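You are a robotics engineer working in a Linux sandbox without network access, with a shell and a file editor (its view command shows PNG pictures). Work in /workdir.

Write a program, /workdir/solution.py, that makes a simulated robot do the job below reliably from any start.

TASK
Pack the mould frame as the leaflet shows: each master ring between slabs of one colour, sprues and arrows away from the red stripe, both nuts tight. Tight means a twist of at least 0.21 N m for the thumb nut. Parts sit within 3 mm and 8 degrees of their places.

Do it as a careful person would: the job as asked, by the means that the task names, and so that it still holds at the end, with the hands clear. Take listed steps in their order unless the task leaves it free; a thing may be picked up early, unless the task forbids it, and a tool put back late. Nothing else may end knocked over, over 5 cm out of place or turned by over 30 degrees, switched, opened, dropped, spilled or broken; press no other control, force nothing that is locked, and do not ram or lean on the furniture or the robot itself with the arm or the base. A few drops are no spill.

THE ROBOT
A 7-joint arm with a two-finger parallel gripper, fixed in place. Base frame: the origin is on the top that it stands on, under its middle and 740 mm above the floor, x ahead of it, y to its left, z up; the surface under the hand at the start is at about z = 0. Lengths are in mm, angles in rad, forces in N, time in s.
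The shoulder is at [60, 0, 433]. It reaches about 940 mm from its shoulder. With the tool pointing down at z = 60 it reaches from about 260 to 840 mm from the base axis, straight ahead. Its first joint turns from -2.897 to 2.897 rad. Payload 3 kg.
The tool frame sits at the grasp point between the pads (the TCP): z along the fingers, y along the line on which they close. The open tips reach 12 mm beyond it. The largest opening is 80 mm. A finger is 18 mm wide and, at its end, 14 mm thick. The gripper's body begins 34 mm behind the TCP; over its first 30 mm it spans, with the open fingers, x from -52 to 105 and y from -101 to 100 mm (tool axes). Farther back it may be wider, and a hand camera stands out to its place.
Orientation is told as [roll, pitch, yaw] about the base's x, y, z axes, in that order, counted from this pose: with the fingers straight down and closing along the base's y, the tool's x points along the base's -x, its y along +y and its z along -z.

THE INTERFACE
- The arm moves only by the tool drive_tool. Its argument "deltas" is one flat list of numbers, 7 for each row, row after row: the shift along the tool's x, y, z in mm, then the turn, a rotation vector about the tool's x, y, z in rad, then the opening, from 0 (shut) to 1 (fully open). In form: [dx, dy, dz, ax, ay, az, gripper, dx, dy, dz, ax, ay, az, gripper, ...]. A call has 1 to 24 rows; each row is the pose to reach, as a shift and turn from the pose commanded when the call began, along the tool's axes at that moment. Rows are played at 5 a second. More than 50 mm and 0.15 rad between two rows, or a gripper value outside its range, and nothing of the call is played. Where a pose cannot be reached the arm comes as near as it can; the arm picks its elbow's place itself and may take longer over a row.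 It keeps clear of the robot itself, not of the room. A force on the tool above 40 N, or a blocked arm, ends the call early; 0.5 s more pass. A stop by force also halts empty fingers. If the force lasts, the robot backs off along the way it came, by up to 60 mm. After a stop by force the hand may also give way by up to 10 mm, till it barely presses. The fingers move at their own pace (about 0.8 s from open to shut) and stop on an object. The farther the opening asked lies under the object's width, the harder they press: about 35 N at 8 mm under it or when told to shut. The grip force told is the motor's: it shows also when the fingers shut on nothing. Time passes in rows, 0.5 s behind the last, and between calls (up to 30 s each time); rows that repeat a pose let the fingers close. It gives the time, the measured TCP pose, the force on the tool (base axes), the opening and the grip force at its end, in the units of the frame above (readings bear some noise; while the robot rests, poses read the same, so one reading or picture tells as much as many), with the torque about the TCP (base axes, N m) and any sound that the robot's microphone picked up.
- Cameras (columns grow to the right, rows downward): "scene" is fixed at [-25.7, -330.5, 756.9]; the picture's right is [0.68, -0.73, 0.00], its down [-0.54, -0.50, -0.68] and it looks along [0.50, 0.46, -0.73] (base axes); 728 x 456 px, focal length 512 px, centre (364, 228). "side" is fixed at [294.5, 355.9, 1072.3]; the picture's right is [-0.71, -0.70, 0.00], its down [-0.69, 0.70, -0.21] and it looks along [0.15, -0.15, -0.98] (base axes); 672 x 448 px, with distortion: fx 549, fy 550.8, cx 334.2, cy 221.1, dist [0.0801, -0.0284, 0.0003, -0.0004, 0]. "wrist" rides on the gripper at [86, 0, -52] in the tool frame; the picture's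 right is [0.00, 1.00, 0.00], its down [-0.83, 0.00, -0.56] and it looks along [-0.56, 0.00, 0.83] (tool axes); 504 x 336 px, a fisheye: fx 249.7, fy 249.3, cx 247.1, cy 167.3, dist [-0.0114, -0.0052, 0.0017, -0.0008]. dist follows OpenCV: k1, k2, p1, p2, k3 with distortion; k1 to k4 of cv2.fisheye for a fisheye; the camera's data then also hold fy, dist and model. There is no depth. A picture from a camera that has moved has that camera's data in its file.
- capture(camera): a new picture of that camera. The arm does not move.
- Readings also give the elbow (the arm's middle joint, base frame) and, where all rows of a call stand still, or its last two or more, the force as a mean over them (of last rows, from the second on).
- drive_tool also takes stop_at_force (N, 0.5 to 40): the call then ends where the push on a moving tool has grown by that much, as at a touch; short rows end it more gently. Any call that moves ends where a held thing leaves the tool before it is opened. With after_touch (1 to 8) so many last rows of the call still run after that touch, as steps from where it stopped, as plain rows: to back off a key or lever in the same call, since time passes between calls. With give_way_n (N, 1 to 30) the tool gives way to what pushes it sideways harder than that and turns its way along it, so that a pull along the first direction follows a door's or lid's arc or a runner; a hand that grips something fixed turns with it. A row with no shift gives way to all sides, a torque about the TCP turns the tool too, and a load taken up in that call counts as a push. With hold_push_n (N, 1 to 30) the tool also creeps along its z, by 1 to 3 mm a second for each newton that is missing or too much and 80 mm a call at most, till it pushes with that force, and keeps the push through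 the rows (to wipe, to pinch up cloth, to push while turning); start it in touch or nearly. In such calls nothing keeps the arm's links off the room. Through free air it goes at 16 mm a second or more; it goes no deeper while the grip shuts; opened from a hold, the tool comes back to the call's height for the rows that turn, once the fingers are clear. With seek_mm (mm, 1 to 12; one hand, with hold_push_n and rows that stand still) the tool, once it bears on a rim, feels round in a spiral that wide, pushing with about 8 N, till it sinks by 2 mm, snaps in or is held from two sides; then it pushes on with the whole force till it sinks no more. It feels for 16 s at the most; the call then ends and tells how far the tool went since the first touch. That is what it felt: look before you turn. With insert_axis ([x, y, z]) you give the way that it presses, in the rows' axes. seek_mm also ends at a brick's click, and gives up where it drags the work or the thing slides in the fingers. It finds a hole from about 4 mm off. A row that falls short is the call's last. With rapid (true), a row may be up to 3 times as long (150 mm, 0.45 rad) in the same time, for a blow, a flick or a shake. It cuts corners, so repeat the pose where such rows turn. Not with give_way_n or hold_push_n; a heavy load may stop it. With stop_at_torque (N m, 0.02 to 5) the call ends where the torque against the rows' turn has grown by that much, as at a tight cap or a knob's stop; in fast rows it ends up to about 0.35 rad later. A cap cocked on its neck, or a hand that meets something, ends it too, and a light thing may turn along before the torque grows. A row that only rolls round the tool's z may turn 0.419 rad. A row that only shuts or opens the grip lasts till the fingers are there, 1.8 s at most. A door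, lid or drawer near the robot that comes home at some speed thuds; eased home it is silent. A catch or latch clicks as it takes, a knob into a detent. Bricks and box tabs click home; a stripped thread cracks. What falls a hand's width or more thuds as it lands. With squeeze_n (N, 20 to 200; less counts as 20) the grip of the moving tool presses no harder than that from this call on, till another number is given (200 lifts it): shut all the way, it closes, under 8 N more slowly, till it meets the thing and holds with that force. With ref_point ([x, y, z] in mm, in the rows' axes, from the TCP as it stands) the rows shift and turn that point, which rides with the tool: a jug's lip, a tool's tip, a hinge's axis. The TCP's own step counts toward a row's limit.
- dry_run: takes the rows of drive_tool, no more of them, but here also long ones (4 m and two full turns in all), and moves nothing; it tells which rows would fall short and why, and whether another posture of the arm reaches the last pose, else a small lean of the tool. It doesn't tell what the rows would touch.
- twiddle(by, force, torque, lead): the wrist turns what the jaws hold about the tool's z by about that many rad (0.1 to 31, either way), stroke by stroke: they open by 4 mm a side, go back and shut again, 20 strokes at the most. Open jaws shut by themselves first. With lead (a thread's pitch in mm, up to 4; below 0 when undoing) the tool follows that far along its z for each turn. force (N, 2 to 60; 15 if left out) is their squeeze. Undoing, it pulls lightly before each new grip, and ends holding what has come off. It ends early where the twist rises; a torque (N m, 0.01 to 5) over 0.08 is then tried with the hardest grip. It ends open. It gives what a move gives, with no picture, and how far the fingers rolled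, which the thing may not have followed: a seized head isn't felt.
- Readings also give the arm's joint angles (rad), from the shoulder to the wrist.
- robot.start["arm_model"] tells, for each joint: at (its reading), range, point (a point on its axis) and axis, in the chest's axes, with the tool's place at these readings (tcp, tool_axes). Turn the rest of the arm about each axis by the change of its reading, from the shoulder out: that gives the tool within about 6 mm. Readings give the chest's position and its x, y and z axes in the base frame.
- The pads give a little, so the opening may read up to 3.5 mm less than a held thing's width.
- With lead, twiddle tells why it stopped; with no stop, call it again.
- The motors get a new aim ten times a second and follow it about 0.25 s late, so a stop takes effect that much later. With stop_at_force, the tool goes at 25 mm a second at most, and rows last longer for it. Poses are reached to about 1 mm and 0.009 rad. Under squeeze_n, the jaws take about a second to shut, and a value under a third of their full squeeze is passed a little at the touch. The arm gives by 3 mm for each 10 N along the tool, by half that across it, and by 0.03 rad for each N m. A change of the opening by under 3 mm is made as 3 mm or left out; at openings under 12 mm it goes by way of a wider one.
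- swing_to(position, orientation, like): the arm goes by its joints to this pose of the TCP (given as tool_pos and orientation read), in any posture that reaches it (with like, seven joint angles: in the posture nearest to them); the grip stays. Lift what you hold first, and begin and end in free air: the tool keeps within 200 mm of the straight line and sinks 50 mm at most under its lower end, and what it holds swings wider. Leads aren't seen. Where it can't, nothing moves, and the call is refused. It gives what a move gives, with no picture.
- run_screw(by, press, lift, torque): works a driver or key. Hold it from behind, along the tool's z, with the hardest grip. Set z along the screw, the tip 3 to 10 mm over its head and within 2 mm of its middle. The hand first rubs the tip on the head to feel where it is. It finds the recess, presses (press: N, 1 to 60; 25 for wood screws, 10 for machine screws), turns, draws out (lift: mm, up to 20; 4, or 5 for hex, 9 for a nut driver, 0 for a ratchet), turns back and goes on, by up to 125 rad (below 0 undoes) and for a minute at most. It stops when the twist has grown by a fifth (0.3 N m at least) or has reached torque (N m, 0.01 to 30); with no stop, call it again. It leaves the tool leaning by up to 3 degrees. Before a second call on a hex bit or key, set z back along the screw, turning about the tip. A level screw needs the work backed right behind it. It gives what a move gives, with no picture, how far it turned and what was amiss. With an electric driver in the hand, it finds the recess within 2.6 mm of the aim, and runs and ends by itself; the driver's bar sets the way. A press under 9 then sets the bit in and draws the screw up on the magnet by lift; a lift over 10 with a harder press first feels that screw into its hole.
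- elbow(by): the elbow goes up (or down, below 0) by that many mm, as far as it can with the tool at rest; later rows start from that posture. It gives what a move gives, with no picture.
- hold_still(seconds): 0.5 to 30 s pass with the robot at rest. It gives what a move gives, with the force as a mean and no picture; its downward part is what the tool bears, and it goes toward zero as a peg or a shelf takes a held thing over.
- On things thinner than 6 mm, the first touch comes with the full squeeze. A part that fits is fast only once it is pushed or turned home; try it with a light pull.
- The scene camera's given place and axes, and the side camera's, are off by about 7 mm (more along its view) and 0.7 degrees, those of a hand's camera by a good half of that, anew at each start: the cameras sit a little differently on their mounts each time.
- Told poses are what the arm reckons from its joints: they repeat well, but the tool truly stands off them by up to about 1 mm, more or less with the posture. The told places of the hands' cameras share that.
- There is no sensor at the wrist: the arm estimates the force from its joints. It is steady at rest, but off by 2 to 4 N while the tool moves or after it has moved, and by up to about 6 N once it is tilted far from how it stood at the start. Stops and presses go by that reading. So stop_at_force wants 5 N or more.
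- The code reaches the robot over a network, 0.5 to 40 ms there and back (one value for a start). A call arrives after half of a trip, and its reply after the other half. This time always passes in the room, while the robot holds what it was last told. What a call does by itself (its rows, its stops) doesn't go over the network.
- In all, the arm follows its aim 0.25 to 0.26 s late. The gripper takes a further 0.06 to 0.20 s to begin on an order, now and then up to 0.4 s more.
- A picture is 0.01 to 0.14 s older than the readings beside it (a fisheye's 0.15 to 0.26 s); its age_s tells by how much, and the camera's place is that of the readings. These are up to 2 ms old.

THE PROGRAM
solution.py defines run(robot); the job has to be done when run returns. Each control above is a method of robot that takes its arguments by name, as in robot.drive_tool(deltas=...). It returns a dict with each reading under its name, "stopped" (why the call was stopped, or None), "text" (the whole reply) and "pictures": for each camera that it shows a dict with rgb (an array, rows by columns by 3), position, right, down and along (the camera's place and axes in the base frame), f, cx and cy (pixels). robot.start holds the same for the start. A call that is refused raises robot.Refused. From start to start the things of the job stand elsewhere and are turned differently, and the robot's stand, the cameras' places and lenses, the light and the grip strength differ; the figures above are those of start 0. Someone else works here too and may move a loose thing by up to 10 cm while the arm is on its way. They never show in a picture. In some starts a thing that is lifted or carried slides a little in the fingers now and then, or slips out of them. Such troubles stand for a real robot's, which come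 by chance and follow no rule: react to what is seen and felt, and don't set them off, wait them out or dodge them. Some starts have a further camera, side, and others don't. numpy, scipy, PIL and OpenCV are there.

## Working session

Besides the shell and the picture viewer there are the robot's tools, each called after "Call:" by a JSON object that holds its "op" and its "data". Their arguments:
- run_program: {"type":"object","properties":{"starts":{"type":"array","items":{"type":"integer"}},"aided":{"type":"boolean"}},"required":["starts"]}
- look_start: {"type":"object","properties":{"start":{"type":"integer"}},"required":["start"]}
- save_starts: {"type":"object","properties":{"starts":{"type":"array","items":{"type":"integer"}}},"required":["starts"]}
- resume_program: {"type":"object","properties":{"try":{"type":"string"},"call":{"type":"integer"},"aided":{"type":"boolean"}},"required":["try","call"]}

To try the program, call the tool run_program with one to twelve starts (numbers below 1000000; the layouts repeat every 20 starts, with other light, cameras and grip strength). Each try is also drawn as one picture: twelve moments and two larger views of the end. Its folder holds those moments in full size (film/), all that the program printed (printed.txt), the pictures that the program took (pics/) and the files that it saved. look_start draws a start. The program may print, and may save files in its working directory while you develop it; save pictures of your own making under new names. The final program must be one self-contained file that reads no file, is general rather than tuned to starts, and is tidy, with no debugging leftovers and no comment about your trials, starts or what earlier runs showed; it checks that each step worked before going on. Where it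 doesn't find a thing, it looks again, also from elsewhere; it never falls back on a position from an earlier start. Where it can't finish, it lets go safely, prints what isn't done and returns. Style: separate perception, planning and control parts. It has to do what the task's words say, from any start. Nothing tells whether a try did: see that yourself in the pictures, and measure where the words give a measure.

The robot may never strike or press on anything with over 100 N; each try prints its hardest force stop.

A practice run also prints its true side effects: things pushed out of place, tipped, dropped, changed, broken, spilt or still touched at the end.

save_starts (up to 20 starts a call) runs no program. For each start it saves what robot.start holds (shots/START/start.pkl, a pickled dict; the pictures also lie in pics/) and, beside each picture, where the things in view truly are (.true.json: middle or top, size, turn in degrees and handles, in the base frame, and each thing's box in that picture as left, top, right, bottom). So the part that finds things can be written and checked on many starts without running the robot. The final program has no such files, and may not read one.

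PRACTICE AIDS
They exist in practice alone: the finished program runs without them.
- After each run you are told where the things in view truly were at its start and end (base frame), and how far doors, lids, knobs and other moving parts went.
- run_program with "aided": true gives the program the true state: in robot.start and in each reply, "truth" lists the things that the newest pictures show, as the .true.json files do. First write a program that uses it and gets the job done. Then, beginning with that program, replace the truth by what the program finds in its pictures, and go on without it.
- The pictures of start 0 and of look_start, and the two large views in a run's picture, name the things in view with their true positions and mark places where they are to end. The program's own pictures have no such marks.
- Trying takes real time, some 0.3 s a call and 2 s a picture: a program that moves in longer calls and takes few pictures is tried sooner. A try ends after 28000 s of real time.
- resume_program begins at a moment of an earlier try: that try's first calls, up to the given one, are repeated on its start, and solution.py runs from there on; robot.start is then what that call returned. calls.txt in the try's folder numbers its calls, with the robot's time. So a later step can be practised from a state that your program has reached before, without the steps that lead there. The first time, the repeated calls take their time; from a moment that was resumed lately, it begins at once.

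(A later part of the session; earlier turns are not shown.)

Call:
{"op": "run_program", "data": {"starts": [2004,3083,3097,388,3019,248,88,3027,3016,3081], "aided": true}}

```text
start 2004: the program ran to its end; ended at 1313 s after 889 calls; force stops 0; side effects: none; picture: runs/059_start2004/film.png
truly, at the start (base frame, mm): guide pin middle [820.0, 219.0, 23.0], turned 53.0 degrees; guide pin middle [784.0, 172.0, 23.0], turned 53.0 degrees; window frame middle [236.0, 11.0, 6.0], turned -129.0 degrees; window frame middle [369.0, -121.0, 6.0], turned -138.0 degrees; pink rubber bed middle [476.0, 302.0, 6.0], turned -121.0 degrees; pink rubber cover middle [744.0, 273.0, 6.0], turned -143.0 degrees; master ring middle [428.0, 250.0, 5.0], turned 127.0 degrees; orange rubber bed middle [562.0, 378.0, 6.0], turned -121.0 degrees; orange rubber cover middle [797.0, 336.0, 6.0], turned -164.0 degrees; master ring middle [463.0, 215.0, 5.0], turned 140.0 degrees; blue rubber bed middle [645.0, 460.0, 6.0], turned -169.0 degrees; blue rubber cover middle [696.0, 217.0, 6.0], turned -133.0 degrees; master ring middle [365.0, 121.0, 5.0], turned 158.0 degrees; press plate middle [612.0, 17.0, 14.0], turned -131.0 degrees; thumb nut middle [514.0, -132.0, 8.0], turned 58.0 degrees; thumb nut middle [415.0, -190.0, 8.0], turned 58.0 degrees
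truly, at the end (base frame, mm): guide pin middle [485.0, 29.0, 24.0], turned -10.0 degrees; guide pin middle [580.0, 206.0, 24.0], turned 70.0 degrees; window frame middle [533.0, 118.0, 32.0], turned -135.0 degrees; window frame middle [533.0, 118.0, 20.0], turned -135.0 degrees; pink rubber bed middle [574.0, 159.0, 20.0], turned -135.0 degrees; pink rubber cover middle [574.0, 159.0, 32.0], turned -135.0 degrees; master ring middle [537.0, 114.0, 26.0], turned -134.0 degrees; orange rubber bed middle [534.0, 118.0, 20.0], turned -135.0 degrees; orange rubber cover middle [533.0, 117.0, 32.0], turned -135.0 degrees; master ring middle [495.0, 74.0, 26.0], turned -135.0 degrees; blue rubber bed middle [492.0, 77.0, 20.0], turned -135.0 degrees; blue rubber cover middle [492.0, 77.0, 32.0], turned -135.0 degrees; master ring middle [577.0, 156.0, 26.0], turned -133.0 degrees; press plate middle [533.0, 118.0, 52.0], turned -135.0 degrees; thumb nut middle [465.0, 50.0, 52.0], turned -96.0 degrees; thumb nut middle [601.0, 185.0, 52.0], turned -39.0 degrees
orange cover: the orange cover stands proud
orange cover: the orange cover stands proud
orange cover: the orange cover stands proud
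orange cover: the orange cover stands proud
orange cover: the orange cover stands proud
orange cover: the orange cover stands proud

start 3083: the program ran to its end; ended at 1196 s after 722 calls; force stops 0; side effects: none; picture: runs/059_start3083/film.png
truly, at the start (base frame, mm): guide pin middle [744.0, -361.0, 23.0], turned 26.0 degrees; guide pin middle [690.0, -388.0, 23.0], turned 26.0 degrees; window frame middle [212.0, -175.0, 6.0], turned 180.0 degrees; window frame middle [167.0, -295.0, 6.0], turned -177.0 degrees; pink rubber bed middle [634.0, -155.0, 6.0], turned 165.0 degrees; pink rubber cover middle [709.0, -242.0, 6.0], turned -180.0 degrees; master ring middle [451.0, -79.0, 5.0], turned 72.0 degrees; orange rubber bed middle [582.0, -27.0, 6.0], turned 172.0 degrees; orange rubber cover middle [815.0, -280.0, 6.0], turned 165.0 degrees; master ring middle [486.0, -145.0, 5.0], turned 54.0 degrees; blue rubber bed middle [754.0, -72.0, 6.0], turned -159.0 degrees; blue rubber cover middle [642.0, -243.0, 6.0], turned -170.0 degrees; master ring middle [402.0, -138.0, 5.0], turned 94.0 degrees; press plate middle [460.0, -370.0, 14.0], turned 175.0 degrees; thumb nut middle [307.0, -384.0, 8.0], turned 2.0 degrees; thumb nut middle [192.0, -408.0, 8.0], turned -16.0 degrees
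truly, at the end (base frame, mm): guide pin middle [364.0, -273.0, 24.0], turned -25.0 degrees; guide pin middle [556.0, -215.0, 24.0], turned -64.0 degrees; window frame middle [460.0, -244.0, 32.0], turned 180.0 degrees; window frame middle [460.0, -244.0, 20.0], turned 180.0 degrees; pink rubber bed middle [518.0, -244.0, 20.0], turned 180.0 degrees; pink rubber cover middle [518.0, -243.0, 32.0], turned -180.0 degrees; orange rubber bed middle [461.0, -244.0, 20.0], turned 180.0 degrees; orange rubber cover middle [460.0, -244.0, 36.0], turned 180.0 degrees; master ring middle [459.0, -248.0, 28.0], turned 172.0 degrees; blue rubber bed middle [402.0, -243.0, 20.0], turned 180.0 degrees; blue rubber cover middle [642.0, -243.0, 6.0], turned -170.0 degrees; master ring middle [402.0, -248.0, 26.0], turned -180.0 degrees; press plate middle [460.0, -370.0, 14.0], turned 175.0 degrees; thumb nut middle [307.0, -384.0, 8.0], turned 2.0 degrees; thumb nut middle [192.0, -408.0, 8.0], turned -16.0 degrees; frame base plate middle [460.0, -244.0, 29.0], turned -180.0 degrees
guide pin: stopped in row 19: the held thing left the tool; the commanded pose is now the measured one
orange cover: the orange cover stands proud
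orange cover: the orange cover stands proud
orange cover: the orange cover stands proud
orange cover: the orange cover stands proud
orange cover: the orange cover stands proud
orange cover: the orange cover stands proud
orange cover: the orange cover stands proud
orange cover: the orange cover stands proud
orange cover: the orange cover stands proud
orange cover: the orange cover stands proud
orange cover: the orange cover stands proud
orange cover: the orange cover stands proud

start 3097: the program ran to its end; ended at 1313 s after 919 calls; force stops 0; side effects: none; picture: runs/059_start3097/film.png
truly, at the start (base frame, mm): guide pin middle [805.0, 267.0, 23.0], turned 38.0 degrees; guide pin middle [758.0, 230.0, 23.0], turned 38.0 degrees; window frame middle [233.0, 34.0, 6.0], turned -133.0 degrees; window frame middle [348.0, -87.0, 6.0], turned -132.0 degrees; pink rubber bed middle [435.0, 339.0, 6.0], turned -139.0 degrees; pink rubber cover middle [736.0, 145.0, 6.0], turned -162.0 degrees; master ring middle [428.0, 238.0, 5.0], turned 123.0 degrees; orange rubber bed middle [500.0, 408.0, 6.0], turned -128.0 degrees; orange rubber cover middle [822.0, 336.0, 6.0], turned -133.0 degrees; master ring middle [500.0, 243.0, 5.0], turned 126.0 degrees; blue rubber bed middle [738.0, 388.0, 6.0], turned -115.0 degrees; blue rubber cover middle [683.0, 275.0, 6.0], turned -112.0 degrees; master ring middle [377.0, 167.0, 5.0], turned 123.0 degrees; press plate middle [611.0, 14.0, 14.0], turned -139.0 degrees; thumb nut middle [492.0, -84.0, 8.0], turned 35.0 degrees; thumb nut middle [448.0, -194.0, 8.0], turned 6.0 degrees
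truly, at the end (base frame, mm): guide pin middle [486.0, 29.0, 24.0], turned -25.0 degrees; guide pin middle [581.0, 205.0, 24.0], turned 41.0 degrees; window frame middle [533.0, 117.0, 32.0], turned -135.0 degrees; window frame middle [533.0, 117.0, 20.0], turned -135.0 degrees; pink rubber bed middle [574.0, 158.0, 20.0], turned -135.0 degrees; pink rubber cover middle [574.0, 158.0, 32.0], turned -135.0 degrees; master ring middle [536.0, 114.0, 26.0], turned -135.0 degrees; orange rubber bed middle [533.0, 117.0, 20.0], turned -135.0 degrees; orange rubber cover middle [533.0, 117.0, 32.0], turned -135.0 degrees; master ring middle [495.0, 73.0, 26.0], turned -135.0 degrees; blue rubber bed middle [492.0, 76.0, 20.0], turned -135.0 degrees; blue rubber cover middle [492.0, 76.0, 32.0], turned -135.0 degrees; master ring middle [578.0, 155.0, 26.0], turned -135.0 degrees; press plate middle [533.0, 117.0, 52.0], turned -135.0 degrees; thumb nut middle [601.0, 185.0, 52.0], turned -101.0 degrees; thumb nut middle [465.0, 49.0, 52.0], turned -157.0 degrees
master ring: stopped in row 3: the held thing left the tool; the commanded pose is now the measured one
window frame: stopped in row 3: the held thing left the tool; the commanded pose is now the measured one
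window frame: stopped in row 4: the held thing left the tool; the commanded pose is now the measured one

start 388: the program ran to its end; ended at 2483 s after 1607 calls; force stops 1, the hardest at 40 N; side effects: mf frame1 is still touched; picture: runs/059_start388/film.png
truly, at the start (base frame, mm): guide pin middle [358.0, 749.0, 23.0], turned 88.0 degrees; guide pin middle [355.0, 689.0, 23.0], turned 88.0 degrees; window frame middle [54.0, 315.0, 6.0], turned -90.0 degrees; window frame middle [275.0, 192.0, 6.0], turned -80.0 degrees; pink rubber bed middle [91.0, 626.0, 6.0], turned -60.0 degrees; pink rubber cover middle [279.0, 706.0, 6.0], turned -96.0 degrees; master ring middle [75.0, 506.0, 5.0], turned 146.0 degrees; orange rubber bed middle [121.0, 714.0, 6.0], turned -93.0 degrees; orange rubber cover middle [274.0, 787.0, 6.0], turned -124.0 degrees; master ring middle [155.0, 468.0, 5.0], turned -171.0 degrees; blue rubber bed middle [120.0, 813.0, 6.0], turned -105.0 degrees; blue rubber cover middle [265.0, 628.0, 6.0], turned -87.0 degrees; master ring middle [128.0, 364.0, 5.0], turned -176.0 degrees; press plate middle [364.0, 442.0, 14.0], turned -87.0 degrees; thumb nut middle [371.0, 294.0, 8.0], turned 89.0 degrees; thumb nut middle [388.0, 240.0, 8.0], turned 77.0 degrees
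truly, at the end (base frame, mm): guide pin middle [280.0, 357.0, 18.0], turned 87.0 degrees; guide pin middle [214.0, 556.0, 24.0], turned 101.0 degrees; window frame middle [54.0, 320.0, 6.0], turned -90.0 degrees; window frame middle [242.0, 462.0, 65.0], turned 90.0 degrees; pink rubber bed middle [91.0, 626.0, 6.0], turned -60.0 degrees; pink rubber cover middle [279.0, 706.0, 6.0], turned -96.0 degrees; master ring middle [75.0, 506.0, 5.0], turned 146.0 degrees; orange rubber bed middle [121.0, 714.0, 6.0], turned -93.0 degrees; orange rubber cover middle [274.0, 787.0, 6.0], turned -124.0 degrees; master ring middle [155.0, 468.0, 5.0], turned -171.0 degrees; blue rubber bed middle [120.0, 813.0, 6.0], turned -105.0 degrees; blue rubber cover middle [265.0, 628.0, 6.0], turned -87.0 degrees; master ring middle [128.0, 364.0, 5.0], turned -176.0 degrees; press plate middle [364.0, 442.0, 14.0], turned -87.0 degrees; thumb nut middle [371.0, 294.0, 8.0], turned 89.0 degrees; thumb nut middle [388.0, 240.0, 8.0], turned 77.0 degrees
window frame: the window frame does not go in
window frame: the window frame does not go in
window frame: the window frame is gone from its place
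window frame: stopped in row 4: the force on the tool passed its limit at 40 N (the readings are from after the stop); the commanded pose is now the measured one
window frame: the window frame does not go in
window frame: the window frame does not go in
window frame: the window frame does not go in
window frame: the window frame does not go in
window frame: the window frame does not go in
window frame: the window frame does not go in
window frame: the window frame does not go in
window frame: the window frame does not go in

start 3019: the program ran to its end; ended at 1097 s after 798 calls; force stops 0; side effects: none; picture: runs/059_start3019/film.png
truly, at the start (base frame, mm): guide pin middle [743.0, 272.0, 23.0], turned 59.0 degrees; guide pin middle [712.0, 221.0, 23.0], turned 59.0 degrees; window frame middle [262.0, 29.0, 6.0], turned -134.0 degrees; window frame middle [338.0, -63.0, 6.0], turned -138.0 degrees; pink rubber bed middle [405.0, 377.0, 6.0], turned -126.0 degrees; pink rubber cover middle [674.0, 337.0, 6.0], turned -143.0 degrees; master ring middle [463.0, 308.0, 5.0], turned 112.0 degrees; orange rubber bed middle [572.0, 359.0, 6.0], turned -106.0 degrees; orange rubber cover middle [768.0, 341.0, 6.0], turned -132.0 degrees; master ring middle [433.0, 227.0, 5.0], turned 105.0 degrees; blue rubber bed middle [730.0, 432.0, 6.0], turned -162.0 degrees; blue rubber cover middle [628.0, 275.0, 6.0], turned -131.0 degrees; master ring middle [385.0, 261.0, 5.0], turned 144.0 degrees; press plate middle [595.0, 71.0, 14.0], turned -130.0 degrees; thumb nut middle [472.0, -77.0, 8.0], turned 60.0 degrees; thumb nut middle [417.0, -122.0, 8.0], turned 67.0 degrees
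truly, at the end (base frame, mm): guide pin middle [450.0, 64.0, 24.0], turned 50.0 degrees; guide pin middle [545.0, 241.0, 24.0], turned 70.0 degrees; window frame middle [498.0, 153.0, 32.0], turned -135.0 degrees; window frame middle [498.0, 152.0, 20.0], turned -135.0 degrees; pink rubber bed middle [539.0, 194.0, 20.0], turned -135.0 degrees; pink rubber cover middle [538.0, 194.0, 32.0], turned -135.0 degrees; master ring middle [460.0, 108.0, 26.0], turned -135.0 degrees; orange rubber bed middle [498.0, 152.0, 20.0], turned -135.0 degrees; orange rubber cover middle [498.0, 153.0, 32.0], turned -135.0 degrees; master ring middle [542.0, 191.0, 26.0], turned -135.0 degrees; blue rubber cover middle [457.0, 112.0, 32.0], turned -135.0 degrees; master ring middle [501.0, 150.0, 26.0], turned -134.0 degrees; press plate middle [498.0, 152.0, 52.0], turned -135.0 degrees; thumb nut middle [566.0, 221.0, 52.0], turned -74.0 degrees; thumb nut middle [430.0, 85.0, 52.0], turned -78.0 degrees; frame base plate middle [498.0, 153.0, 29.0], turned -135.0 degrees

start 248: the program ran to its end; ended at 1104 s after 801 calls; force stops 0; side effects: none; picture: runs/059_start248/film.png
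truly, at the start (base frame, mm): guide pin middle [358.0, 749.0, 23.0], turned 88.0 degrees; guide pin middle [355.0, 689.0, 23.0], turned 88.0 degrees; window frame middle [54.0, 315.0, 6.0], turned -90.0 degrees; window frame middle [275.0, 192.0, 6.0], turned -80.0 degrees; pink rubber bed middle [91.0, 626.0, 6.0], turned -60.0 degrees; pink rubber cover middle [279.0, 706.0, 6.0], turned -96.0 degrees; master ring middle [75.0, 506.0, 5.0], turned 146.0 degrees; orange rubber bed middle [121.0, 714.0, 6.0], turned -93.0 degrees; orange rubber cover middle [274.0, 787.0, 6.0], turned -124.0 degrees; master ring middle [155.0, 468.0, 5.0], turned -171.0 degrees; blue rubber bed middle [120.0, 813.0, 6.0], turned -105.0 degrees; blue rubber cover middle [265.0, 628.0, 6.0], turned -87.0 degrees; master ring middle [128.0, 364.0, 5.0], turned -176.0 degrees; press plate middle [364.0, 442.0, 14.0], turned -87.0 degrees; thumb nut middle [371.0, 294.0, 8.0], turned 89.0 degrees; thumb nut middle [388.0, 240.0, 8.0], turned 77.0 degrees
truly, at the end (base frame, mm): guide pin middle [273.0, 364.0, 24.0], turned 20.0 degrees; guide pin middle [214.0, 556.0, 24.0], turned 100.0 degrees; window frame middle [244.0, 461.0, 32.0], turned -90.0 degrees; window frame middle [243.0, 461.0, 20.0], turned -90.0 degrees; pink rubber bed middle [243.0, 518.0, 20.0], turned -90.0 degrees; pink rubber cover middle [243.0, 519.0, 32.0], turned -90.0 degrees; master ring middle [248.0, 519.0, 26.0], turned -90.0 degrees; orange rubber bed middle [244.0, 461.0, 20.0], turned -90.0 degrees; orange rubber cover middle [244.0, 461.0, 32.0], turned -90.0 degrees; master ring middle [248.0, 461.0, 26.0], turned -90.0 degrees; blue rubber bed middle [243.0, 403.0, 20.0], turned -90.0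 degrees; blue rubber cover middle [243.0, 403.0, 32.0], turned -90.0 degrees; master ring middle [248.0, 403.0, 26.0], turned -90.0 degrees; press plate middle [243.0, 461.0, 52.0], turned -90.0 degrees; thumb nut middle [244.0, 556.0, 52.0], turned -16.0 degrees; thumb nut middle [244.0, 364.0, 52.0], turned -54.0 degrees

start 88: the program ran to its end; ended at 1099 s after 801 calls; force stops 0; side effects: none; picture: runs/059_start88/film.png
truly, at the start (base frame, mm): guide pin middle [358.0, 748.0, 23.0], turned 87.0 degrees; guide pin middle [356.0, 688.0, 23.0], turned 87.0 degrees; window frame middle [54.0, 315.0, 6.0], turned -90.0 degrees; window frame middle [275.0, 192.0, 6.0], turned -80.0 degrees; pink rubber bed middle [91.0, 626.0, 6.0], turned -60.0 degrees; pink rubber cover middle [280.0, 706.0, 6.0], turned -96.0 degrees; master ring middle [75.0, 506.0, 5.0], turned 146.0 degrees; orange rubber bed middle [122.0, 714.0, 6.0], turned -93.0 degrees; orange rubber cover middle [275.0, 787.0, 6.0], turned -124.0 degrees; master ring middle [155.0, 468.0, 5.0], turned -171.0 degrees; blue rubber bed middle [120.0, 813.0, 6.0], turned -105.0 degrees; blue rubber cover middle [265.0, 628.0, 6.0], turned -87.0 degrees; master ring middle [128.0, 364.0, 5.0], turned -176.0 degrees; press plate middle [364.0, 442.0, 14.0], turned -87.0 degrees; thumb nut middle [371.0, 294.0, 8.0], turned 89.0 degrees; thumb nut middle [388.0, 240.0, 8.0], turned 77.0 degrees
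truly, at the end (base frame, mm): guide pin middle [273.0, 364.0, 24.0], turned 20.0 degrees; guide pin middle [215.0, 556.0, 24.0], turned 100.0 degrees; window frame middle [244.0, 460.0, 32.0], turned -90.0 degrees; window frame middle [244.0, 460.0, 20.0], turned -90.0 degrees; pink rubber bed middle [244.0, 518.0, 20.0], turned -90.0 degrees; pink rubber cover middle [243.0, 518.0, 32.0], turned -90.0 degrees; master ring middle [249.0, 518.0, 26.0], turned -90.0 degrees; orange rubber bed middle [244.0, 460.0, 20.0], turned -90.0 degrees; orange rubber cover middle [244.0, 460.0, 32.0], turned -90.0 degrees; master ring middle [249.0, 460.0, 26.0], turned -90.0 degrees; blue rubber bed middle [244.0, 402.0, 20.0], turned -90.0 degrees; blue rubber cover middle [244.0, 403.0, 32.0], turned -90.0 degrees; master ring middle [249.0, 402.0, 26.0], turned -90.0 degrees; press plate middle [244.0, 460.0, 52.0], turned -90.0 degrees; thumb nut middle [244.0, 556.0, 52.0], turned -28.0 degrees; thumb nut middle [244.0, 364.0, 52.0], turned -66.0 degrees

start 3027: the program ran to its end; ended at 1149 s after 818 calls; force stops 0; side effects: none; picture: runs/059_start3027/film.png
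truly, at the start (base frame, mm): guide pin middle [708.0, -396.0, 23.0], turned -28.0 degrees; guide pin middle [655.0, -368.0, 23.0], turned -28.0 degrees; window frame middle [278.0, -33.0, 6.0], turned 176.0 degrees; window frame middle [174.0, -247.0, 6.0], turned 164.0 degrees; pink rubber bed middle [612.0, -85.0, 6.0], turned -177.0 degrees; pink rubber cover middle [720.0, -263.0, 6.0], turned 177.0 degrees; master ring middle [531.0, -97.0, 5.0], turned 94.0 degrees; orange rubber bed middle [710.0, -165.0, 6.0], turned -163.0 degrees; orange rubber cover middle [825.0, -272.0, 6.0], turned 161.0 degrees; master ring middle [459.0, -122.0, 5.0], turned 60.0 degrees; blue rubber bed middle [808.0, -53.0, 6.0], turned 142.0 degrees; blue rubber cover middle [646.0, -258.0, 6.0], turned 178.0 degrees; master ring middle [376.0, -140.0, 5.0], turned 84.0 degrees; press plate middle [480.0, -374.0, 14.0], turned 176.0 degrees; thumb nut middle [299.0, -390.0, 8.0], turned -2.0 degrees; thumb nut middle [177.0, -387.0, 8.0], turned -14.0 degrees
truly, at the end (base frame, mm): guide pin middle [364.0, -273.0, 24.0], turned -41.0 degrees; guide pin middle [556.0, -215.0, 24.0], turned -20.0 degrees; window frame middle [460.0, -244.0, 32.0], turned -180.0 degrees; window frame middle [460.0, -244.0, 20.0], turned -180.0 degrees; pink rubber bed middle [518.0, -244.0, 20.0], turned -180.0 degrees; pink rubber cover middle [518.0, -243.0, 32.0], turned -180.0 degrees; master ring middle [460.0, -248.0, 26.0], turned -180.0 degrees; orange rubber bed middle [460.0, -244.0, 20.0], turned -180.0 degrees; orange rubber cover middle [460.0, -244.0, 32.0], turned -180.0 degrees; master ring middle [518.0, -248.0, 26.0], turned -180.0 degrees; blue rubber bed middle [402.0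, -244.0, 20.0], turned -180.0 degrees; blue rubber cover middle [402.0, -243.0, 32.0], turned -180.0 degrees; master ring middle [402.0, -248.0, 26.0], turned 179.0 degrees; press plate middle [460.0, -244.0, 52.0], turned 180.0 degrees; thumb nut middle [364.0, -244.0, 52.0], turned -98.0 degrees; thumb nut middle [556.0, -244.0, 52.0], turned -148.0 degrees
window frame: stopped in row 4: the held thing left the tool; the commanded pose is now the measured one
thumb nut: stopped in row 11: the held thing left the tool; the commanded pose is now the measured one

start 3016: the program ran to its end; ended at 1019 s after 763 calls; force stops 0; side effects: none; picture: runs/059_start3016/film.png
truly, at the start (base frame, mm): guide pin middle [691.0, -345.0, 23.0], turned 21.0 degrees; guide pin middle [635.0, -366.0, 23.0], turned 21.0 degrees; window frame middle [326.0, -59.0, 6.0], turned 175.0 degrees; window frame middle [174.0, -273.0, 6.0], turned 160.0 degrees; pink rubber bed middle [627.0, -173.0, 6.0], turned -165.0 degrees; pink rubber cover middle [717.0, -264.0, 6.0], turned 166.0 degrees; master ring middle [548.0, -111.0, 5.0], turned 100.0 degrees; orange rubber bed middle [646.0, -26.0, 6.0], turned 146.0 degrees; orange rubber cover middle [840.0, -292.0, 6.0], turned 159.0 degrees; master ring middle [453.0, -149.0, 5.0], turned 78.0 degrees; blue rubber bed middle [823.0, -108.0, 6.0], turned -177.0 degrees; blue rubber cover middle [635.0, -261.0, 6.0], turned -169.0 degrees; master ring middle [378.0, -153.0, 5.0], turned 98.0 degrees; press plate middle [437.0, -364.0, 14.0], turned 178.0 degrees; thumb nut middle [282.0, -392.0, 8.0], turned -17.0 degrees; thumb nut middle [200.0, -449.0, 8.0], turned -18.0 degrees
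truly, at the end (base frame, mm): guide pin middle [364.0, -272.0, 24.0], turned 5.0 degrees; guide pin middle [556.0, -214.0, 24.0], turned 25.0 degrees; window frame middle [460.0, -243.0, 32.0], turned 180.0 degrees; window frame middle [460.0, -243.0, 20.0], turned 180.0 degrees; pink rubber bed middle [518.0, -243.0, 20.0], turned -180.0 degrees; pink rubber cover middle [518.0, -243.0, 32.0], turned 180.0 degrees; master ring middle [519.0, -248.0, 26.0], turned 180.0 degrees; orange rubber bed middle [461.0, -243.0, 20.0], turned -180.0 degrees; orange rubber cover middle [460.0, -243.0, 32.0], turned -180.0 degrees; master ring middle [461.0, -248.0, 26.0], turned -179.0 degrees; blue rubber bed middle [403.0, -243.0, 20.0], turned 180.0 degrees; blue rubber cover middle [402.0, -243.0, 32.0], turned 180.0 degrees; master ring middle [403.0, -248.0, 26.0], turned 180.0 degrees; press plate middle [461.0, -243.0, 52.0], turned 180.0 degrees; thumb nut middle [556.0, -243.0, 52.0], turned -151.0 degrees; thumb nut middle [364.0, -243.0, 52.0], turned 136.0 degrees

start 3081: the program ran to its end; ended at 1159 s after 840 calls; force stops 1, the hardest at 40 N; side effects: none; picture: runs/059_start3081/film.png
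truly, at the start (base frame, mm): guide pin middle [739.0, 236.0, 23.0], turned 47.0 degrees; guide pin middle [699.0, 192.0, 23.0], turned 47.0 degrees; window frame middle [270.0, 17.0, 6.0], turned -137.0 degrees; window frame middle [342.0, -66.0, 6.0], turned -135.0 degrees; pink rubber bed middle [444.0, 356.0, 6.0], turned -151.0 degrees; pink rubber cover middle [696.0, 315.0, 6.0], turned -122.0 degrees; master ring middle [535.0, 316.0, 5.0], turned 132.0 degrees; orange rubber bed middle [551.0, 394.0, 6.0], turned -139.0 degrees; orange rubber cover middle [832.0, 290.0, 6.0], turned -172.0 degrees; master ring middle [393.0, 257.0, 5.0], turned 117.0 degrees; blue rubber bed middle [758.0, 364.0, 6.0], turned -106.0 degrees; blue rubber cover middle [631.0, 254.0, 6.0], turned -133.0 degrees; master ring middle [359.0, 164.0, 5.0], turned 110.0 degrees; press plate middle [577.0, 57.0, 14.0], turned -139.0 degrees; thumb nut middle [458.0, -74.0, 8.0], turned 55.0 degrees; thumb nut middle [435.0, -169.0, 8.0], turned 47.0 degrees
truly, at the end (base frame, mm): guide pin middle [450.0, 65.0, 24.0], turned 20.0 degrees; guide pin middle [545.0, 242.0, 24.0], turned 55.0 degrees; window frame middle [498.0, 154.0, 32.0], turned -135.0 degrees; window frame middle [498.0, 153.0, 20.0], turned -135.0 degrees; pink rubber bed middle [539.0, 194.0, 20.0], turned -135.0 degrees; pink rubber cover middle [539.0, 195.0, 32.0], turned -135.0 degrees; master ring middle [460.0, 110.0, 26.0], turned -135.0 degrees; orange rubber bed middle [498.0, 153.0, 20.0], turned -135.0 degrees; orange rubber cover middle [498.0, 153.0, 32.0], turned -135.0 degrees; master ring middle [542.0, 191.0, 26.0], turned -135.0 degrees; blue rubber bed middle [456.0, 112.0, 20.0],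 turned -135.0 degrees; blue rubber cover middle [457.0, 113.0, 32.0], turned -135.0 degrees; master ring middle [501.0, 150.0, 26.0], turned -135.0 degrees; press plate middle [498.0, 154.0, 52.0], turned -135.0 degrees; thumb nut middle [565.0, 221.0, 52.0], turned -73.0 degrees; thumb nut middle [430.0, 85.0, 52.0], turned -142.0 degrees
pink cover: stopped in row 6: the force on the tool passed its limit at 40 N (the readings are from after the stop); the commanded pose is now the measured one
```

```bash
cd /workdir; grep -v "survey\|strays\|stock" runs/059_start388/log.txt | head -40 | cut -c1-200
```

```text
1 1s swing refused [303.0 378.8 400.0|yaw 57.3 tilt 180.0] (1.00 -0.26 -0.00 2.44 0.00 0.96 0.00) r(s.r, name)(**kw); _N[0] += 1; _T[0] = d.get('time', _T[0])
           ~~~~~~~~~~~~^^
Refused: it found no way there; nothing moved

11 26s leaflet [36.22 186.67 0.00|0 0 1] 0.18
27 43s calib 5 0.18 [5.41 -0.89 -7.68|5 5 1] [244.2 462.5 -0.0|yaw -90.2 tilt 0.0] #0
27 43s leaflet [38.00 189.00 0.00|0 0 0] 0.18
40 90s == step 0 guide pin real 209
43 97s confirm guide pin [0.58 -0.32 0.00|0 0 0] 0.65 0.83 #6
43 97s grasp 2.85 [0.0 0.0 30.0|yaw -60.0 tilt 180.0]
46 101s confirm guide pin [0.17 -0.05 0.00|0 0 0] 0.56 0.74 #7
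49 105s shut 7.00 [-0.61 0.26 0.22|2 -2 3] 0.33 #8
52 111s inhand [-0.22 -0.05 0.03|0 1 0] 0.64 [-0.23 -0.09 0.02|0 1 0] 0.68 
52 111s align [-0.20 -0.57 0.28|-1 -1 2] mould [0.06 0.42 0.20|-1 -1 -1] 0.86 #9
61 121s sunk 0.64 (3.30 1.50 1.40)
67 127s placed [0.29 0.14 0.03|-0 -0 0] 0.97 0.82 #10
67 127s == step 1 guide pin real 248
70 131s confirm guide pin [-0.92 0.49 0.00|0 0 0] 0.65 0.78 #11
70 131s grasp 7.78 [0.0 0.0 32.2|yaw -30.0 tilt 162.0]
73 135s confirm guide pin [2.54 -1.48 0.00|0 0 0] 0.67 0.71 #12
76 139s shut 7.00 [-0.24 -0.61 0.41|-3 -4 -1] 0.49 #13
80 147s inhand [-0.24 -0.32 -0.03|-0 0 -0] 0.30 [-0.36 -0.24 -2.52|-0 1 -0] 0.47 SLID
80 147s align [1.09 -0.26 1.05|3 1 1] mould [-0.06 -0.12 -0.55|4 -1 1] 0.78 #14
86 155s caught 10.00 7.55 [-1.17 1.84 -7.56|-3 0 3] (-2.70 -0.30 20.60) (-0.20 -0.46 0.03)
87 158s caught 10.00 6.95 [-1.62 2.06 -6.78|-1 -2 3] (-1.40 -0.90 18.90) (-0.11 -0.38 0.00)
88 161s caught 10.00 6.15 [-1.43 1.77 -6.00|-3 -2 1] (-0.60 -0.70 15.60) (0.00 -0.28 0.13)
89 164s sunk 14.65 (-0.70 -0.20 11.60)
92 167s inhand [-0.10 -0.07 0.06|0 1 -0] 0.36 [0.05 -0.13 -15.46|1 -0 0] 0.48 SLID
92 167s align [4.47 -0.29 14.05|2 2 -0] mould [0.06 0.04 -0.48|4 -1 1] 0.78 #15
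99 174s sunk 0.22 (0.50 -0.80 -0.20)
105 181s placed [-1.34 -0.73 -0.05|0 -0 0] 0.70 0.92 #16
105 181s == step 2 window frame real 303
108 188s confirm window frame [('window frame', '[-1.20 -2.45 0.00|0 0 3]', '0.50', '0.99')] #17
108 188s grasp 2.69 [0.0 0.0 14.0|yaw -90.0 tilt 180.0]
112 199s confirm window frame [-1.00 0.61 0.00|0 0 -3] 0.68 0.99 #18
115 202s shut 69.80 [-0.65 0.27 0.59|-3 -2 1] 0.93 #19
```

```bash
cd /workdir && grep -h "calib" runs/*/log.txt | awk '{$1="";$2="";print}' | cut -c1-110 | sort -u | head -100; grep calib runs/*388/log.txt | cut -c1-150; cat dev/show.py; cat dev/debug.py
```

```text
  calib 5 0.16 [-1.88 1.57 -2.24|-4 5 -2] [533.2 116.8 -0.0|yaw -135.0 tilt 0.0] #0
  calib 5 0.16 [0.80 2.22 8.28|-10 3 7] [459.7 -244.2 0.0|yaw 179.5 tilt 0.0] #1
  calib 5 0.16 [1.19 -0.62 3.66|-8 -1 -6] [498.0 153.3 0.0|yaw -134.7 tilt 0.0] #0
  calib 5 0.16 [1.57 -0.60 4.91|-4 2 -3] [533.3 117.8 0.0|yaw -135.3 tilt 0.0] #0
  calib 5 0.16 [1.66 -0.71 4.15|-5 2 1] [459.8 -244.1 0.0|yaw 179.7 tilt 0.0] #0
  calib 5 0.16 [2.52 -4.73 -0.19|-8 -4 -3] [460.3 -243.5 0.0|yaw -180.0 tilt 0.0] #1
  calib 5 0.16 [3.57 -1.93 -0.06|0 8 -2] [498.6 153.2 0.0|yaw -134.7 tilt 0.0] #0
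  calib 5 0.16 [4.19 -0.29 5.55|-4 6 4] [497.7 152.3 0.0|yaw -134.8 tilt 0.0] #0
  calib 5 0.17 [-0.42 -1.89 0.05|1 1 -2] [459.9 -243.9 0.0|yaw -179.8 tilt 0.0] #1
  calib 5 0.17 [-1.02 -2.63 4.10|6 -1 -3] [460.3 -243.5 0.0|yaw -179.7 tilt 0.0] #0
  calib 5 0.17 [-1.02 0.65 3.05|-1 3 1] [533.1 117.2 0.0|yaw -135.1 tilt 0.0] #0
  calib 5 0.17 [-1.09 -0.64 10.51|4 0 -1] [460.9 -244.5 0.0|yaw -180.0 tilt 0.0] #0
  calib 5 0.17 [-1.56 1.23 -2.30|-5 3 1] [533.3 117.0 -0.0|yaw -135.2 tilt 0.0] #0
  calib 5 0.17 [-1.71 0.21 1.59|-9 -6 -5] [243.8 460.0 0.0|yaw -90.1 tilt 0.0] #0
  calib 5 0.17 [-1.75 2.89 4.35|7 4 -1] [244.1 460.1 0.0|yaw -90.0 tilt 0.0] #0
  calib 5 0.17 [-1.97 -0.13 6.19|3 4 -1] [497.9 152.8 0.0|yaw -134.6 tilt 0.0] #0
  calib 5 0.17 [-2.19 -4.11 1.74|-4 -2 -0] [498.5 153.5 0.0|yaw -135.0 tilt 0.0] #0
  calib 5 0.17 [-2.78 -0.99 1.91|6 7 4] [532.8 117.2 0.0|yaw -135.1 tilt 0.0] #0
  calib 5 0.17 [-3.36 -1.10 -4.55|-7 3 4] [243.8 460.2 -0.0|yaw -90.7 tilt 0.0] #0
  calib 5 0.17 [0.12 -1.84 -6.99|-1 2 -3] [498.1 153.2 -0.0|yaw -135.0 tilt 0.0] #0
  calib 5 0.17 [0.22 2.24 8.20|-9 8 1] [459.8 -244.2 0.0|yaw 179.9 tilt 0.0] #0
  calib 5 0.17 [0.25 2.40 8.37|-9 8 0] [459.9 -244.1 0.0|yaw 180.0 tilt 0.0] #1
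  calib 5 0.17 [0.35 2.35 8.22|-9 6 3] [459.7 -244.2 0.0|yaw 179.8 tilt 0.0] #0
  calib 5 0.17 [0.84 0.46 -1.45|-6 0 5] [243.6 459.9 -0.0|yaw -89.7 tilt 0.0] #0
  calib 5 0.17 [1.37 -0.73 4.90|-4 3 -2] [533.3 117.7 0.0|yaw -135.3 tilt 0.0] #0
  calib 5 0.17 [1.42 -0.73 4.92|-5 3 -3] [533.3 117.8 0.0|yaw -135.3 tilt 0.0] #0
  calib 5 0.17 [1.72 -4.41 3.29|-1 2 2] [497.8 152.4 0.0|yaw -135.3 tilt 0.0] #1
  calib 5 0.17 [2.49 1.67 -1.73|-5 5 -1] [460.2 -243.7 -0.0|yaw -179.5 tilt 0.0] #0
  calib 5 0.17 [2.69 -5.95 7.71|-7 8 -1] [497.5 152.4 0.1|yaw -135.2 tilt 0.0] #0
  calib 5 0.18 [-0.23 -1.87 0.10|1 0 -1] [460.0 -244.0 0.0|yaw -179.9 tilt 0.0] #0
  calib 5 0.18 [-0.23 -1.95 -0.05|1 1 -3] [459.9 -243.9 0.0|yaw -179.8 tilt 0.0] #0
  calib 5 0.18 [-0.63 -3.62 2.25|1 9 5] [497.6 152.5 0.0|yaw -135.4 tilt 0.0] #0
  calib 5 0.18 [-1.15 -1.45 6.79|-5 4 3] [533.2 117.5 0.0|yaw -135.0 tilt 0.0] #0
  calib 5 0.18 [-1.45 -4.14 1.83|-4 -6 3] [498.3 153.7 0.0|yaw -135.3 tilt 0.0] #1
  calib 5 0.18 [-3.70 -1.03 -4.55|-6 5 -0] [243.9 460.2 -0.0|yaw -90.5 tilt 0.0] #0
  calib 5 0.18 [0.22 -2.69 0.09|0 -2 -5] [533.6 117.4 0.0|yaw -134.8 tilt 0.0] #0
  calib 5 0.18 [0.31 -3.11 -1.26|-3 6 -1] [498.1 153.7 0.0|yaw -134.4 tilt 0.0] #0
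  calib 5 0.18 [0.60 2.19 -3.28|-5 5 -5] [498.6 153.0 -0.0|yaw -134.6 tilt 0.0] #0
  calib 5 0.18 [0.68 2.31 8.34|-10 5 5] [459.7 -244.2 0.0|yaw 179.7 tilt 0.0] #0
  calib 5 0.18 [1.59 -1.66 1.37|2 4 7] [533.0 117.1 0.0|yaw -135.2 tilt 0.0] #1
  calib 5 0.18 [2.19 1.74 -1.41|-5 6 -4] [497.8 152.9 -0.0|yaw -134.5 tilt 0.0] #1
  calib 5 0.18 [2.45 -0.05 -1.34|0 6 0] [533.1 117.3 -0.0|yaw -135.2 tilt 0.0] #0
  calib 5 0.18 [5.27 -0.88 -7.66|5 6 0] [244.1 462.5 -0.0|yaw -90.1 tilt 0.0] #0
  calib 5 0.18 [5.41 -0.89 -7.68|5 5 1] [244.2 462.5 -0.0|yaw -90.2 tilt 0.0] #0
  calib 5 0.19 [-0.27 0.61 3.46|-5 8 8] [244.0 459.6 0.0|yaw -90.2 tilt 0.0] #0
  calib 5 0.19 [-0.33 0.72 3.53|-4 8 9] [244.0 459.7 0.0|yaw -90.2 tilt 0.0] #0
  calib 5 0.19 [-0.48 0.68 3.49|-5 10 6] [243.9 459.7 0.0|yaw -90.0 tilt 0.0] #1
  calib 5 0.19 [-0.52 0.76 3.48|-4 10 7] [244.0 459.6 0.0|yaw -90.1 tilt 0.0] #0
  calib 5 0.19 [-0.90 0.00 0.89|-7 0 4] [497.6 152.6 0.0|yaw -135.3 tilt 0.0] #1
  calib 5 0.19 [-2.15 -4.05 2.87|-0 5 1] [532.5 117.6 0.0|yaw -135.3 tilt 0.0] #1
  calib 5 0.19 [-2.92 -0.05 0.42|-1 1 -4] [497.7 152.7 0.0|yaw -135.1 tilt 0.0] #0
  calib 5 0.19 [-5.30 -1.99 -2.74|-1 -2 1] [532.7 118.1 -0.0|yaw -135.1 tilt 0.0] #0
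  calib 5 0.19 [0.13 0.48 -5.12|-2 4 1] [533.3 116.7 -0.0|yaw -135.0 tilt 0.0] #0
  calib 5 0.19 [3.89 -1.00 -1.57|-5 -0 -3] [532.7 116.7 -0.0|yaw -135.1 tilt 0.0] #1
  calib 5 0.20 [-0.19 -2.14 -5.08|1 7 -4] [498.8 152.6 -0.0|yaw -135.1 tilt 0.0] #0
  calib 5 0.20 [-0.47 0.67 3.52|-5 9 9] [244.1 459.7 0.0|yaw -90.2 tilt 0.0] #1
  calib 5 0.20 [-0.67 0.62 -1.48|-3 6 0] [533.3 116.8 -0.0|yaw -135.0 tilt 0.0] #0
  calib 5 0.20 [-1.09 -0.06 0.82|-6 2 1] [497.5 152.8 0.0|yaw -135.2 tilt 0.0] #0
  calib 5 0.20 [-1.11 0.04 0.86|-6 1 3] [497.6 152.8 0.0|yaw -135.2 tilt 0.0] (86.38 0.02 -52.57) (0.57 1.42 -
  calib 5 0.20 [-1.34 -0.12 0.86|-7 4 -2] [497.6 152.8 0.0|yaw -134.9 tilt 0.0] (86.36 -0.04 -52.51) (0.42 1.4
  calib 5 0.20 [-1.49 0.36 0.97|-5 5 -5] [497.4 152.8 0.0|yaw -134.8 tilt 0.0] #0
  calib 5 0.20 [-1.63 -0.02 -5.23|-0 -2 1] [532.6 118.0 -0.0|yaw -135.0 tilt 0.0] #0
  calib 5 0.20 [-5.32 -2.12 -2.69|-2 -1 -0] [532.6 118.1 -0.0|yaw -135.0 tilt 0.0] #0
  calib 5 0.20 [1.19 -3.28 1.84|-3 1 -3] [460.1 -243.2 0.0|yaw -179.9 tilt 0.0] #0
  calib 5 0.20 [3.69 -1.04 -1.49|-6 0 -3] [532.8 116.8 -0.0|yaw -135.0 tilt 0.0] #1
  calib 5 0.20 [3.74 -1.90 4.13|-0 3 -1] [459.3 -243.6 0.0|yaw -180.0 tilt 0.0] #0
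  calib 5 0.21 [-0.41 3.92 -1.76|-6 9 -4] [498.1 151.8 -0.0|yaw -135.2 tilt 0.0] #0
  calib 5 0.21 [-1.19 -0.08 0.77|-6 2 0] [497.5 152.8 0.0|yaw -135.1 tilt 0.0] #0
  calib 5 0.21 [0.94 -1.24 0.41|7 9 3] [460.3 -243.8 0.0|yaw 179.9 tilt 0.0] #0
  calib 5 0.22 [-0.31 0.34 -1.45|-4 4 3] [533.2 116.8 -0.0|yaw -135.2 tilt 0.0] #1
  calib 5 0.22 [-0.78 1.86 -2.33|-13 -0 -4] [497.3 152.5 -0.0|yaw -134.7 tilt 0.0] #0
  calib 5 0.22 [-3.30 1.71 8.95|-3 5 4] [532.3 117.1 0.0|yaw -134.8 tilt 0.0] #0
  calib 5 0.23 [-0.07 -4.62 4.21|6 2 -0] [459.6 -243.7 0.0|yaw 179.8 tilt 0.0] #0
  calib 5 0.25 [-4.06 -1.59 -2.04|-6 6 -4] [532.8 118.2 -0.0|yaw -134.8 tilt 0.0] #0
runs/049_start388/log.txt:27 43s calib 5 0.18 [5.27 -0.88 -7.66|5 6 0] [244.1 462.5 -0.0|yaw -90.1 tilt 0.0] #0
runs/059_start388/log.txt:27 43s calib 5 0.18 [5.41 -0.89 -7.68|5 5 1] [244.2 462.5 -0.0|yaw -90.2 tilt 0.0] #0
"""show.py run [z<width>] [raw] k k ... -> tmp/a.png"""
from util import *
s=loaddbg();g=pics(s,sys.argv[1]);ims=[];w=None;raw=False
for a in sys.argv[2:]:
    if a=='raw': raw=not raw;continue
    if a[0]=='z': w=int(a[1:]);continue
    if a[0]=='r': g=pics(s,a[1:]);continue
    v,T,l=g(int(a))
    if w:
        u=v.project(s.carry(T[0].pose,(T[0].model.low+T[0].model.high)/2 if hasattr(T[0].model,"low") else (0,0,20)));im=overlay(s,v,[] if raw else T,400/w,(*u,w,w*.8))
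    else: im=overlay(s,v,[] if raw else T,1.25)
    im=np.ascontiguousarray(im);cv2.putText(im,a+' '+l.split()[2],(4,14),0,.5,(255,255,255),1);ims.append(im)
sheet(ims,min(len(ims),4 if w else 3),'/workdir/tmp/a.png')


# ---- development harness ----
import pickle as _pk, io as _io, base64 as _b64, zlib as _zl, time as _tm, traceback as _tb
_LOG = []; _PICS = []; _N = [0]; _T = [0.0]
_MODELS = {m.name: m for m in list(globals().values()) + list(SLABS) if isinstance(m, Model)}
def _fmt(a):
    if isinstance(a, np.ndarray) and a.shape == (4, 4):
        s = step_of(a)
        if np.linalg.norm(s[3:]) < 0.3: return '[%.2f %.2f %.2f|%.0f %.0f %.0f]' % (*s[:3], *s[3:] * 1e3)
        return '[%.1f %.1f %.1f|yaw %.1f tilt %.1f]' % (*s[:3], np.degrees(yaw_of(a)), np.degrees(tilt_of(a)))
    if isinstance(a, np.ndarray): return '(' + ' '.join('%.2f' % x for x in a.ravel()) + ')'
    if isinstance(a, (float, np.floating)): return '%.2f' % a
    return str(a)
def _pack(t): return ([_pack(x) for x in t.model.things] if isinstance(t.model, Stack) else t.model.name, t.pose.copy(), t.support)
def _unpack(p):
    if isinstance(p[0], str): return Thing(_MODELS[p[0]], p[1], p[2])
    st = Stack(_unpack(p[0][0])); st.things = [_unpack(x) for x in p[0]]; return Thing(st, p[1], p[2])
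def log(*a, pic=None):
    line = '%d %.0fs ' % (_N[0], _T[0]) + ' '.join(_fmt(x) for x in a)
    if pic:
        v, ts = pic; line += ' #%d' % len(_PICS)
        _PICS.append(dict(line=line, lens={k: x for k, x in v.lens.items() if k != 'rgb'}, opening=v.opening, mount=(v.mount.on_tool, v.mount.bias, v.mount.correction), things=[_pack(t) for t in ts]))
    _LOG.append(line)
class _Spy:
    def __init__(s, r): s.r = r; s.start = r.start; s.Refused = r.Refused; s.calls = []; s.n = 0
    def __getattr__(s, name):
        def f(**kw):
            d = getattr(s.r, name)(**kw); _N[0] += 1; _T[0] = d.get('time', _T[0])
            if name == 'capture':
                for p in d['pictures'].values(): p['n'] = s.n; p['cam'] = kw['camera']
                s.n += kw['camera'] == 'wrist'
            else:
                known = ('time', 'tool_pos', 'orientation', 'wrist_force', 'ft_torque', 'grip_', 'joint', 'elbow', 'chest')
                extra = ' / '.join(l for l in d['text'].split('\n') if not l.startswith(known))
                opts = {k: v for k, v in kw.items() if k != 'deltas'}
                s.calls.append('%d %s %s rows %d t %s p %s o %s F %s M %s g %s %s q %s | %s' % (_N[0], name, opts, len(kw.get('deltas', ())) // 7, d.get('time'), d.get('tool_pos'), d.get('orientation'), d.get('wrist_force'), d.get('ft_torque'), d.get('grip_width'), d.get('grip_force'), d.get('joint angles'), extra))
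                extra = ' / '.join(l for l in extra.split(' / ') if not l.startswith(('mean force', 'stops so far')))
                if d['stopped'] or extra.strip(): log('!!', name, extra[:400])
            return d
        return f
def _state(job):
    m = job.arm.mount
    return dict(call=_N[0], pairs=m.pairs[:40], corr=m.correction, on=m.on_tool, bias=m.bias, mould=_pack(job.mould), bench=[_pack(t) for t in job.loose], aim=job.arm.aim, opening=job.arm.opening, places=job.planner.area, leaflet=job.leaflet.astype(np.float32), flush=list(job.flush_readings))
def _restore(job, s):
    m = job.arm.mount; m.pairs, m.correction, m.on_tool, m.bias = s['pairs'], s['corr'], s['on'], s['bias']
    job.mould = _unpack(s['mould']); job.stack = job.mould.model; [job.planner.note_bench(p) for p in s["places"]]; job.leaflet = s.get('leaflet', job.leaflet); job.loose = [_unpack(t) for t in s['bench'] if t[0] != 'leaflet']
    job.arm.aim, job.arm.opening = s["aim"], s["opening"]; _N[0] = s['call']; job.flush_readings = s.get('flush', [-0.1])
def _nutyaw(arm):
    d = arm.robot.r.capture(camera='wrist'); T = d.get('truth', []); T = T['things'] if isinstance(T, dict) and 'things' in T else T; _N[0] += 1
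    return [(t['yaw'], t['foot_top_z'][0]) for t in T if 'nut' in t['name'] and np.hypot(*(np.array(t['centre'][:2]) - arm.pose[:2, 3])) < 10]
_sd, _tt = Arm.spin_down, Job.tighten
def _sd2(arm, *a): arm.y0 = _nutyaw(arm); _sd(arm, *a); arm.y1 = _nutyaw(arm)
def _tt2(job): _tt(job); y = _nutyaw(job.arm); a = job.arm; log('NUT', a.y0, a.y1, y, y and a.y0 and (a.y0[0][0] - y[0][0]) % 360)
Arm.spin_down, Job.tighten = _sd2, _tt2
def run(robot):
    spy = _Spy(robot); job = Job(spy); states = {}; t0 = _tm.time()
    try:
        if _RESUME: _restore(job, _pk.loads(_zl.decompress(_b64.b64decode(_RESUME))))
        else: job.prepare()
        _before(job)
        for k, step in enumerate(packing_steps()):
            if _FIRST <= k <= _LAST:
                states[k] = _state(job); log('== step', k, step.model.name, 'real %d' % (_tm.time() - t0)); job.fit(step)
        states[_LAST + 1] = _state(job)
        _extra(job); log('DONE')
    except Exception: log(_tb.format_exc()[-900:])
    log('real', _tm.time() - t0, 'cpu', _tm.process_time())
    open('log.txt', 'w').write('\n'.join(_LOG) + '\n'); open('replies.txt', 'w').write('\n'.join(spy.calls) + '\n')
    _pk.dump(dict(pics=_PICS, states=states), open('dbg.pkl', 'wb'))
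def _extra(job): pass
def _before(job): pass
```

```bash
cd /workdir && python3 dev/show.py 59_388 0 12 13 14 15 16
```

```text
(no output)
```

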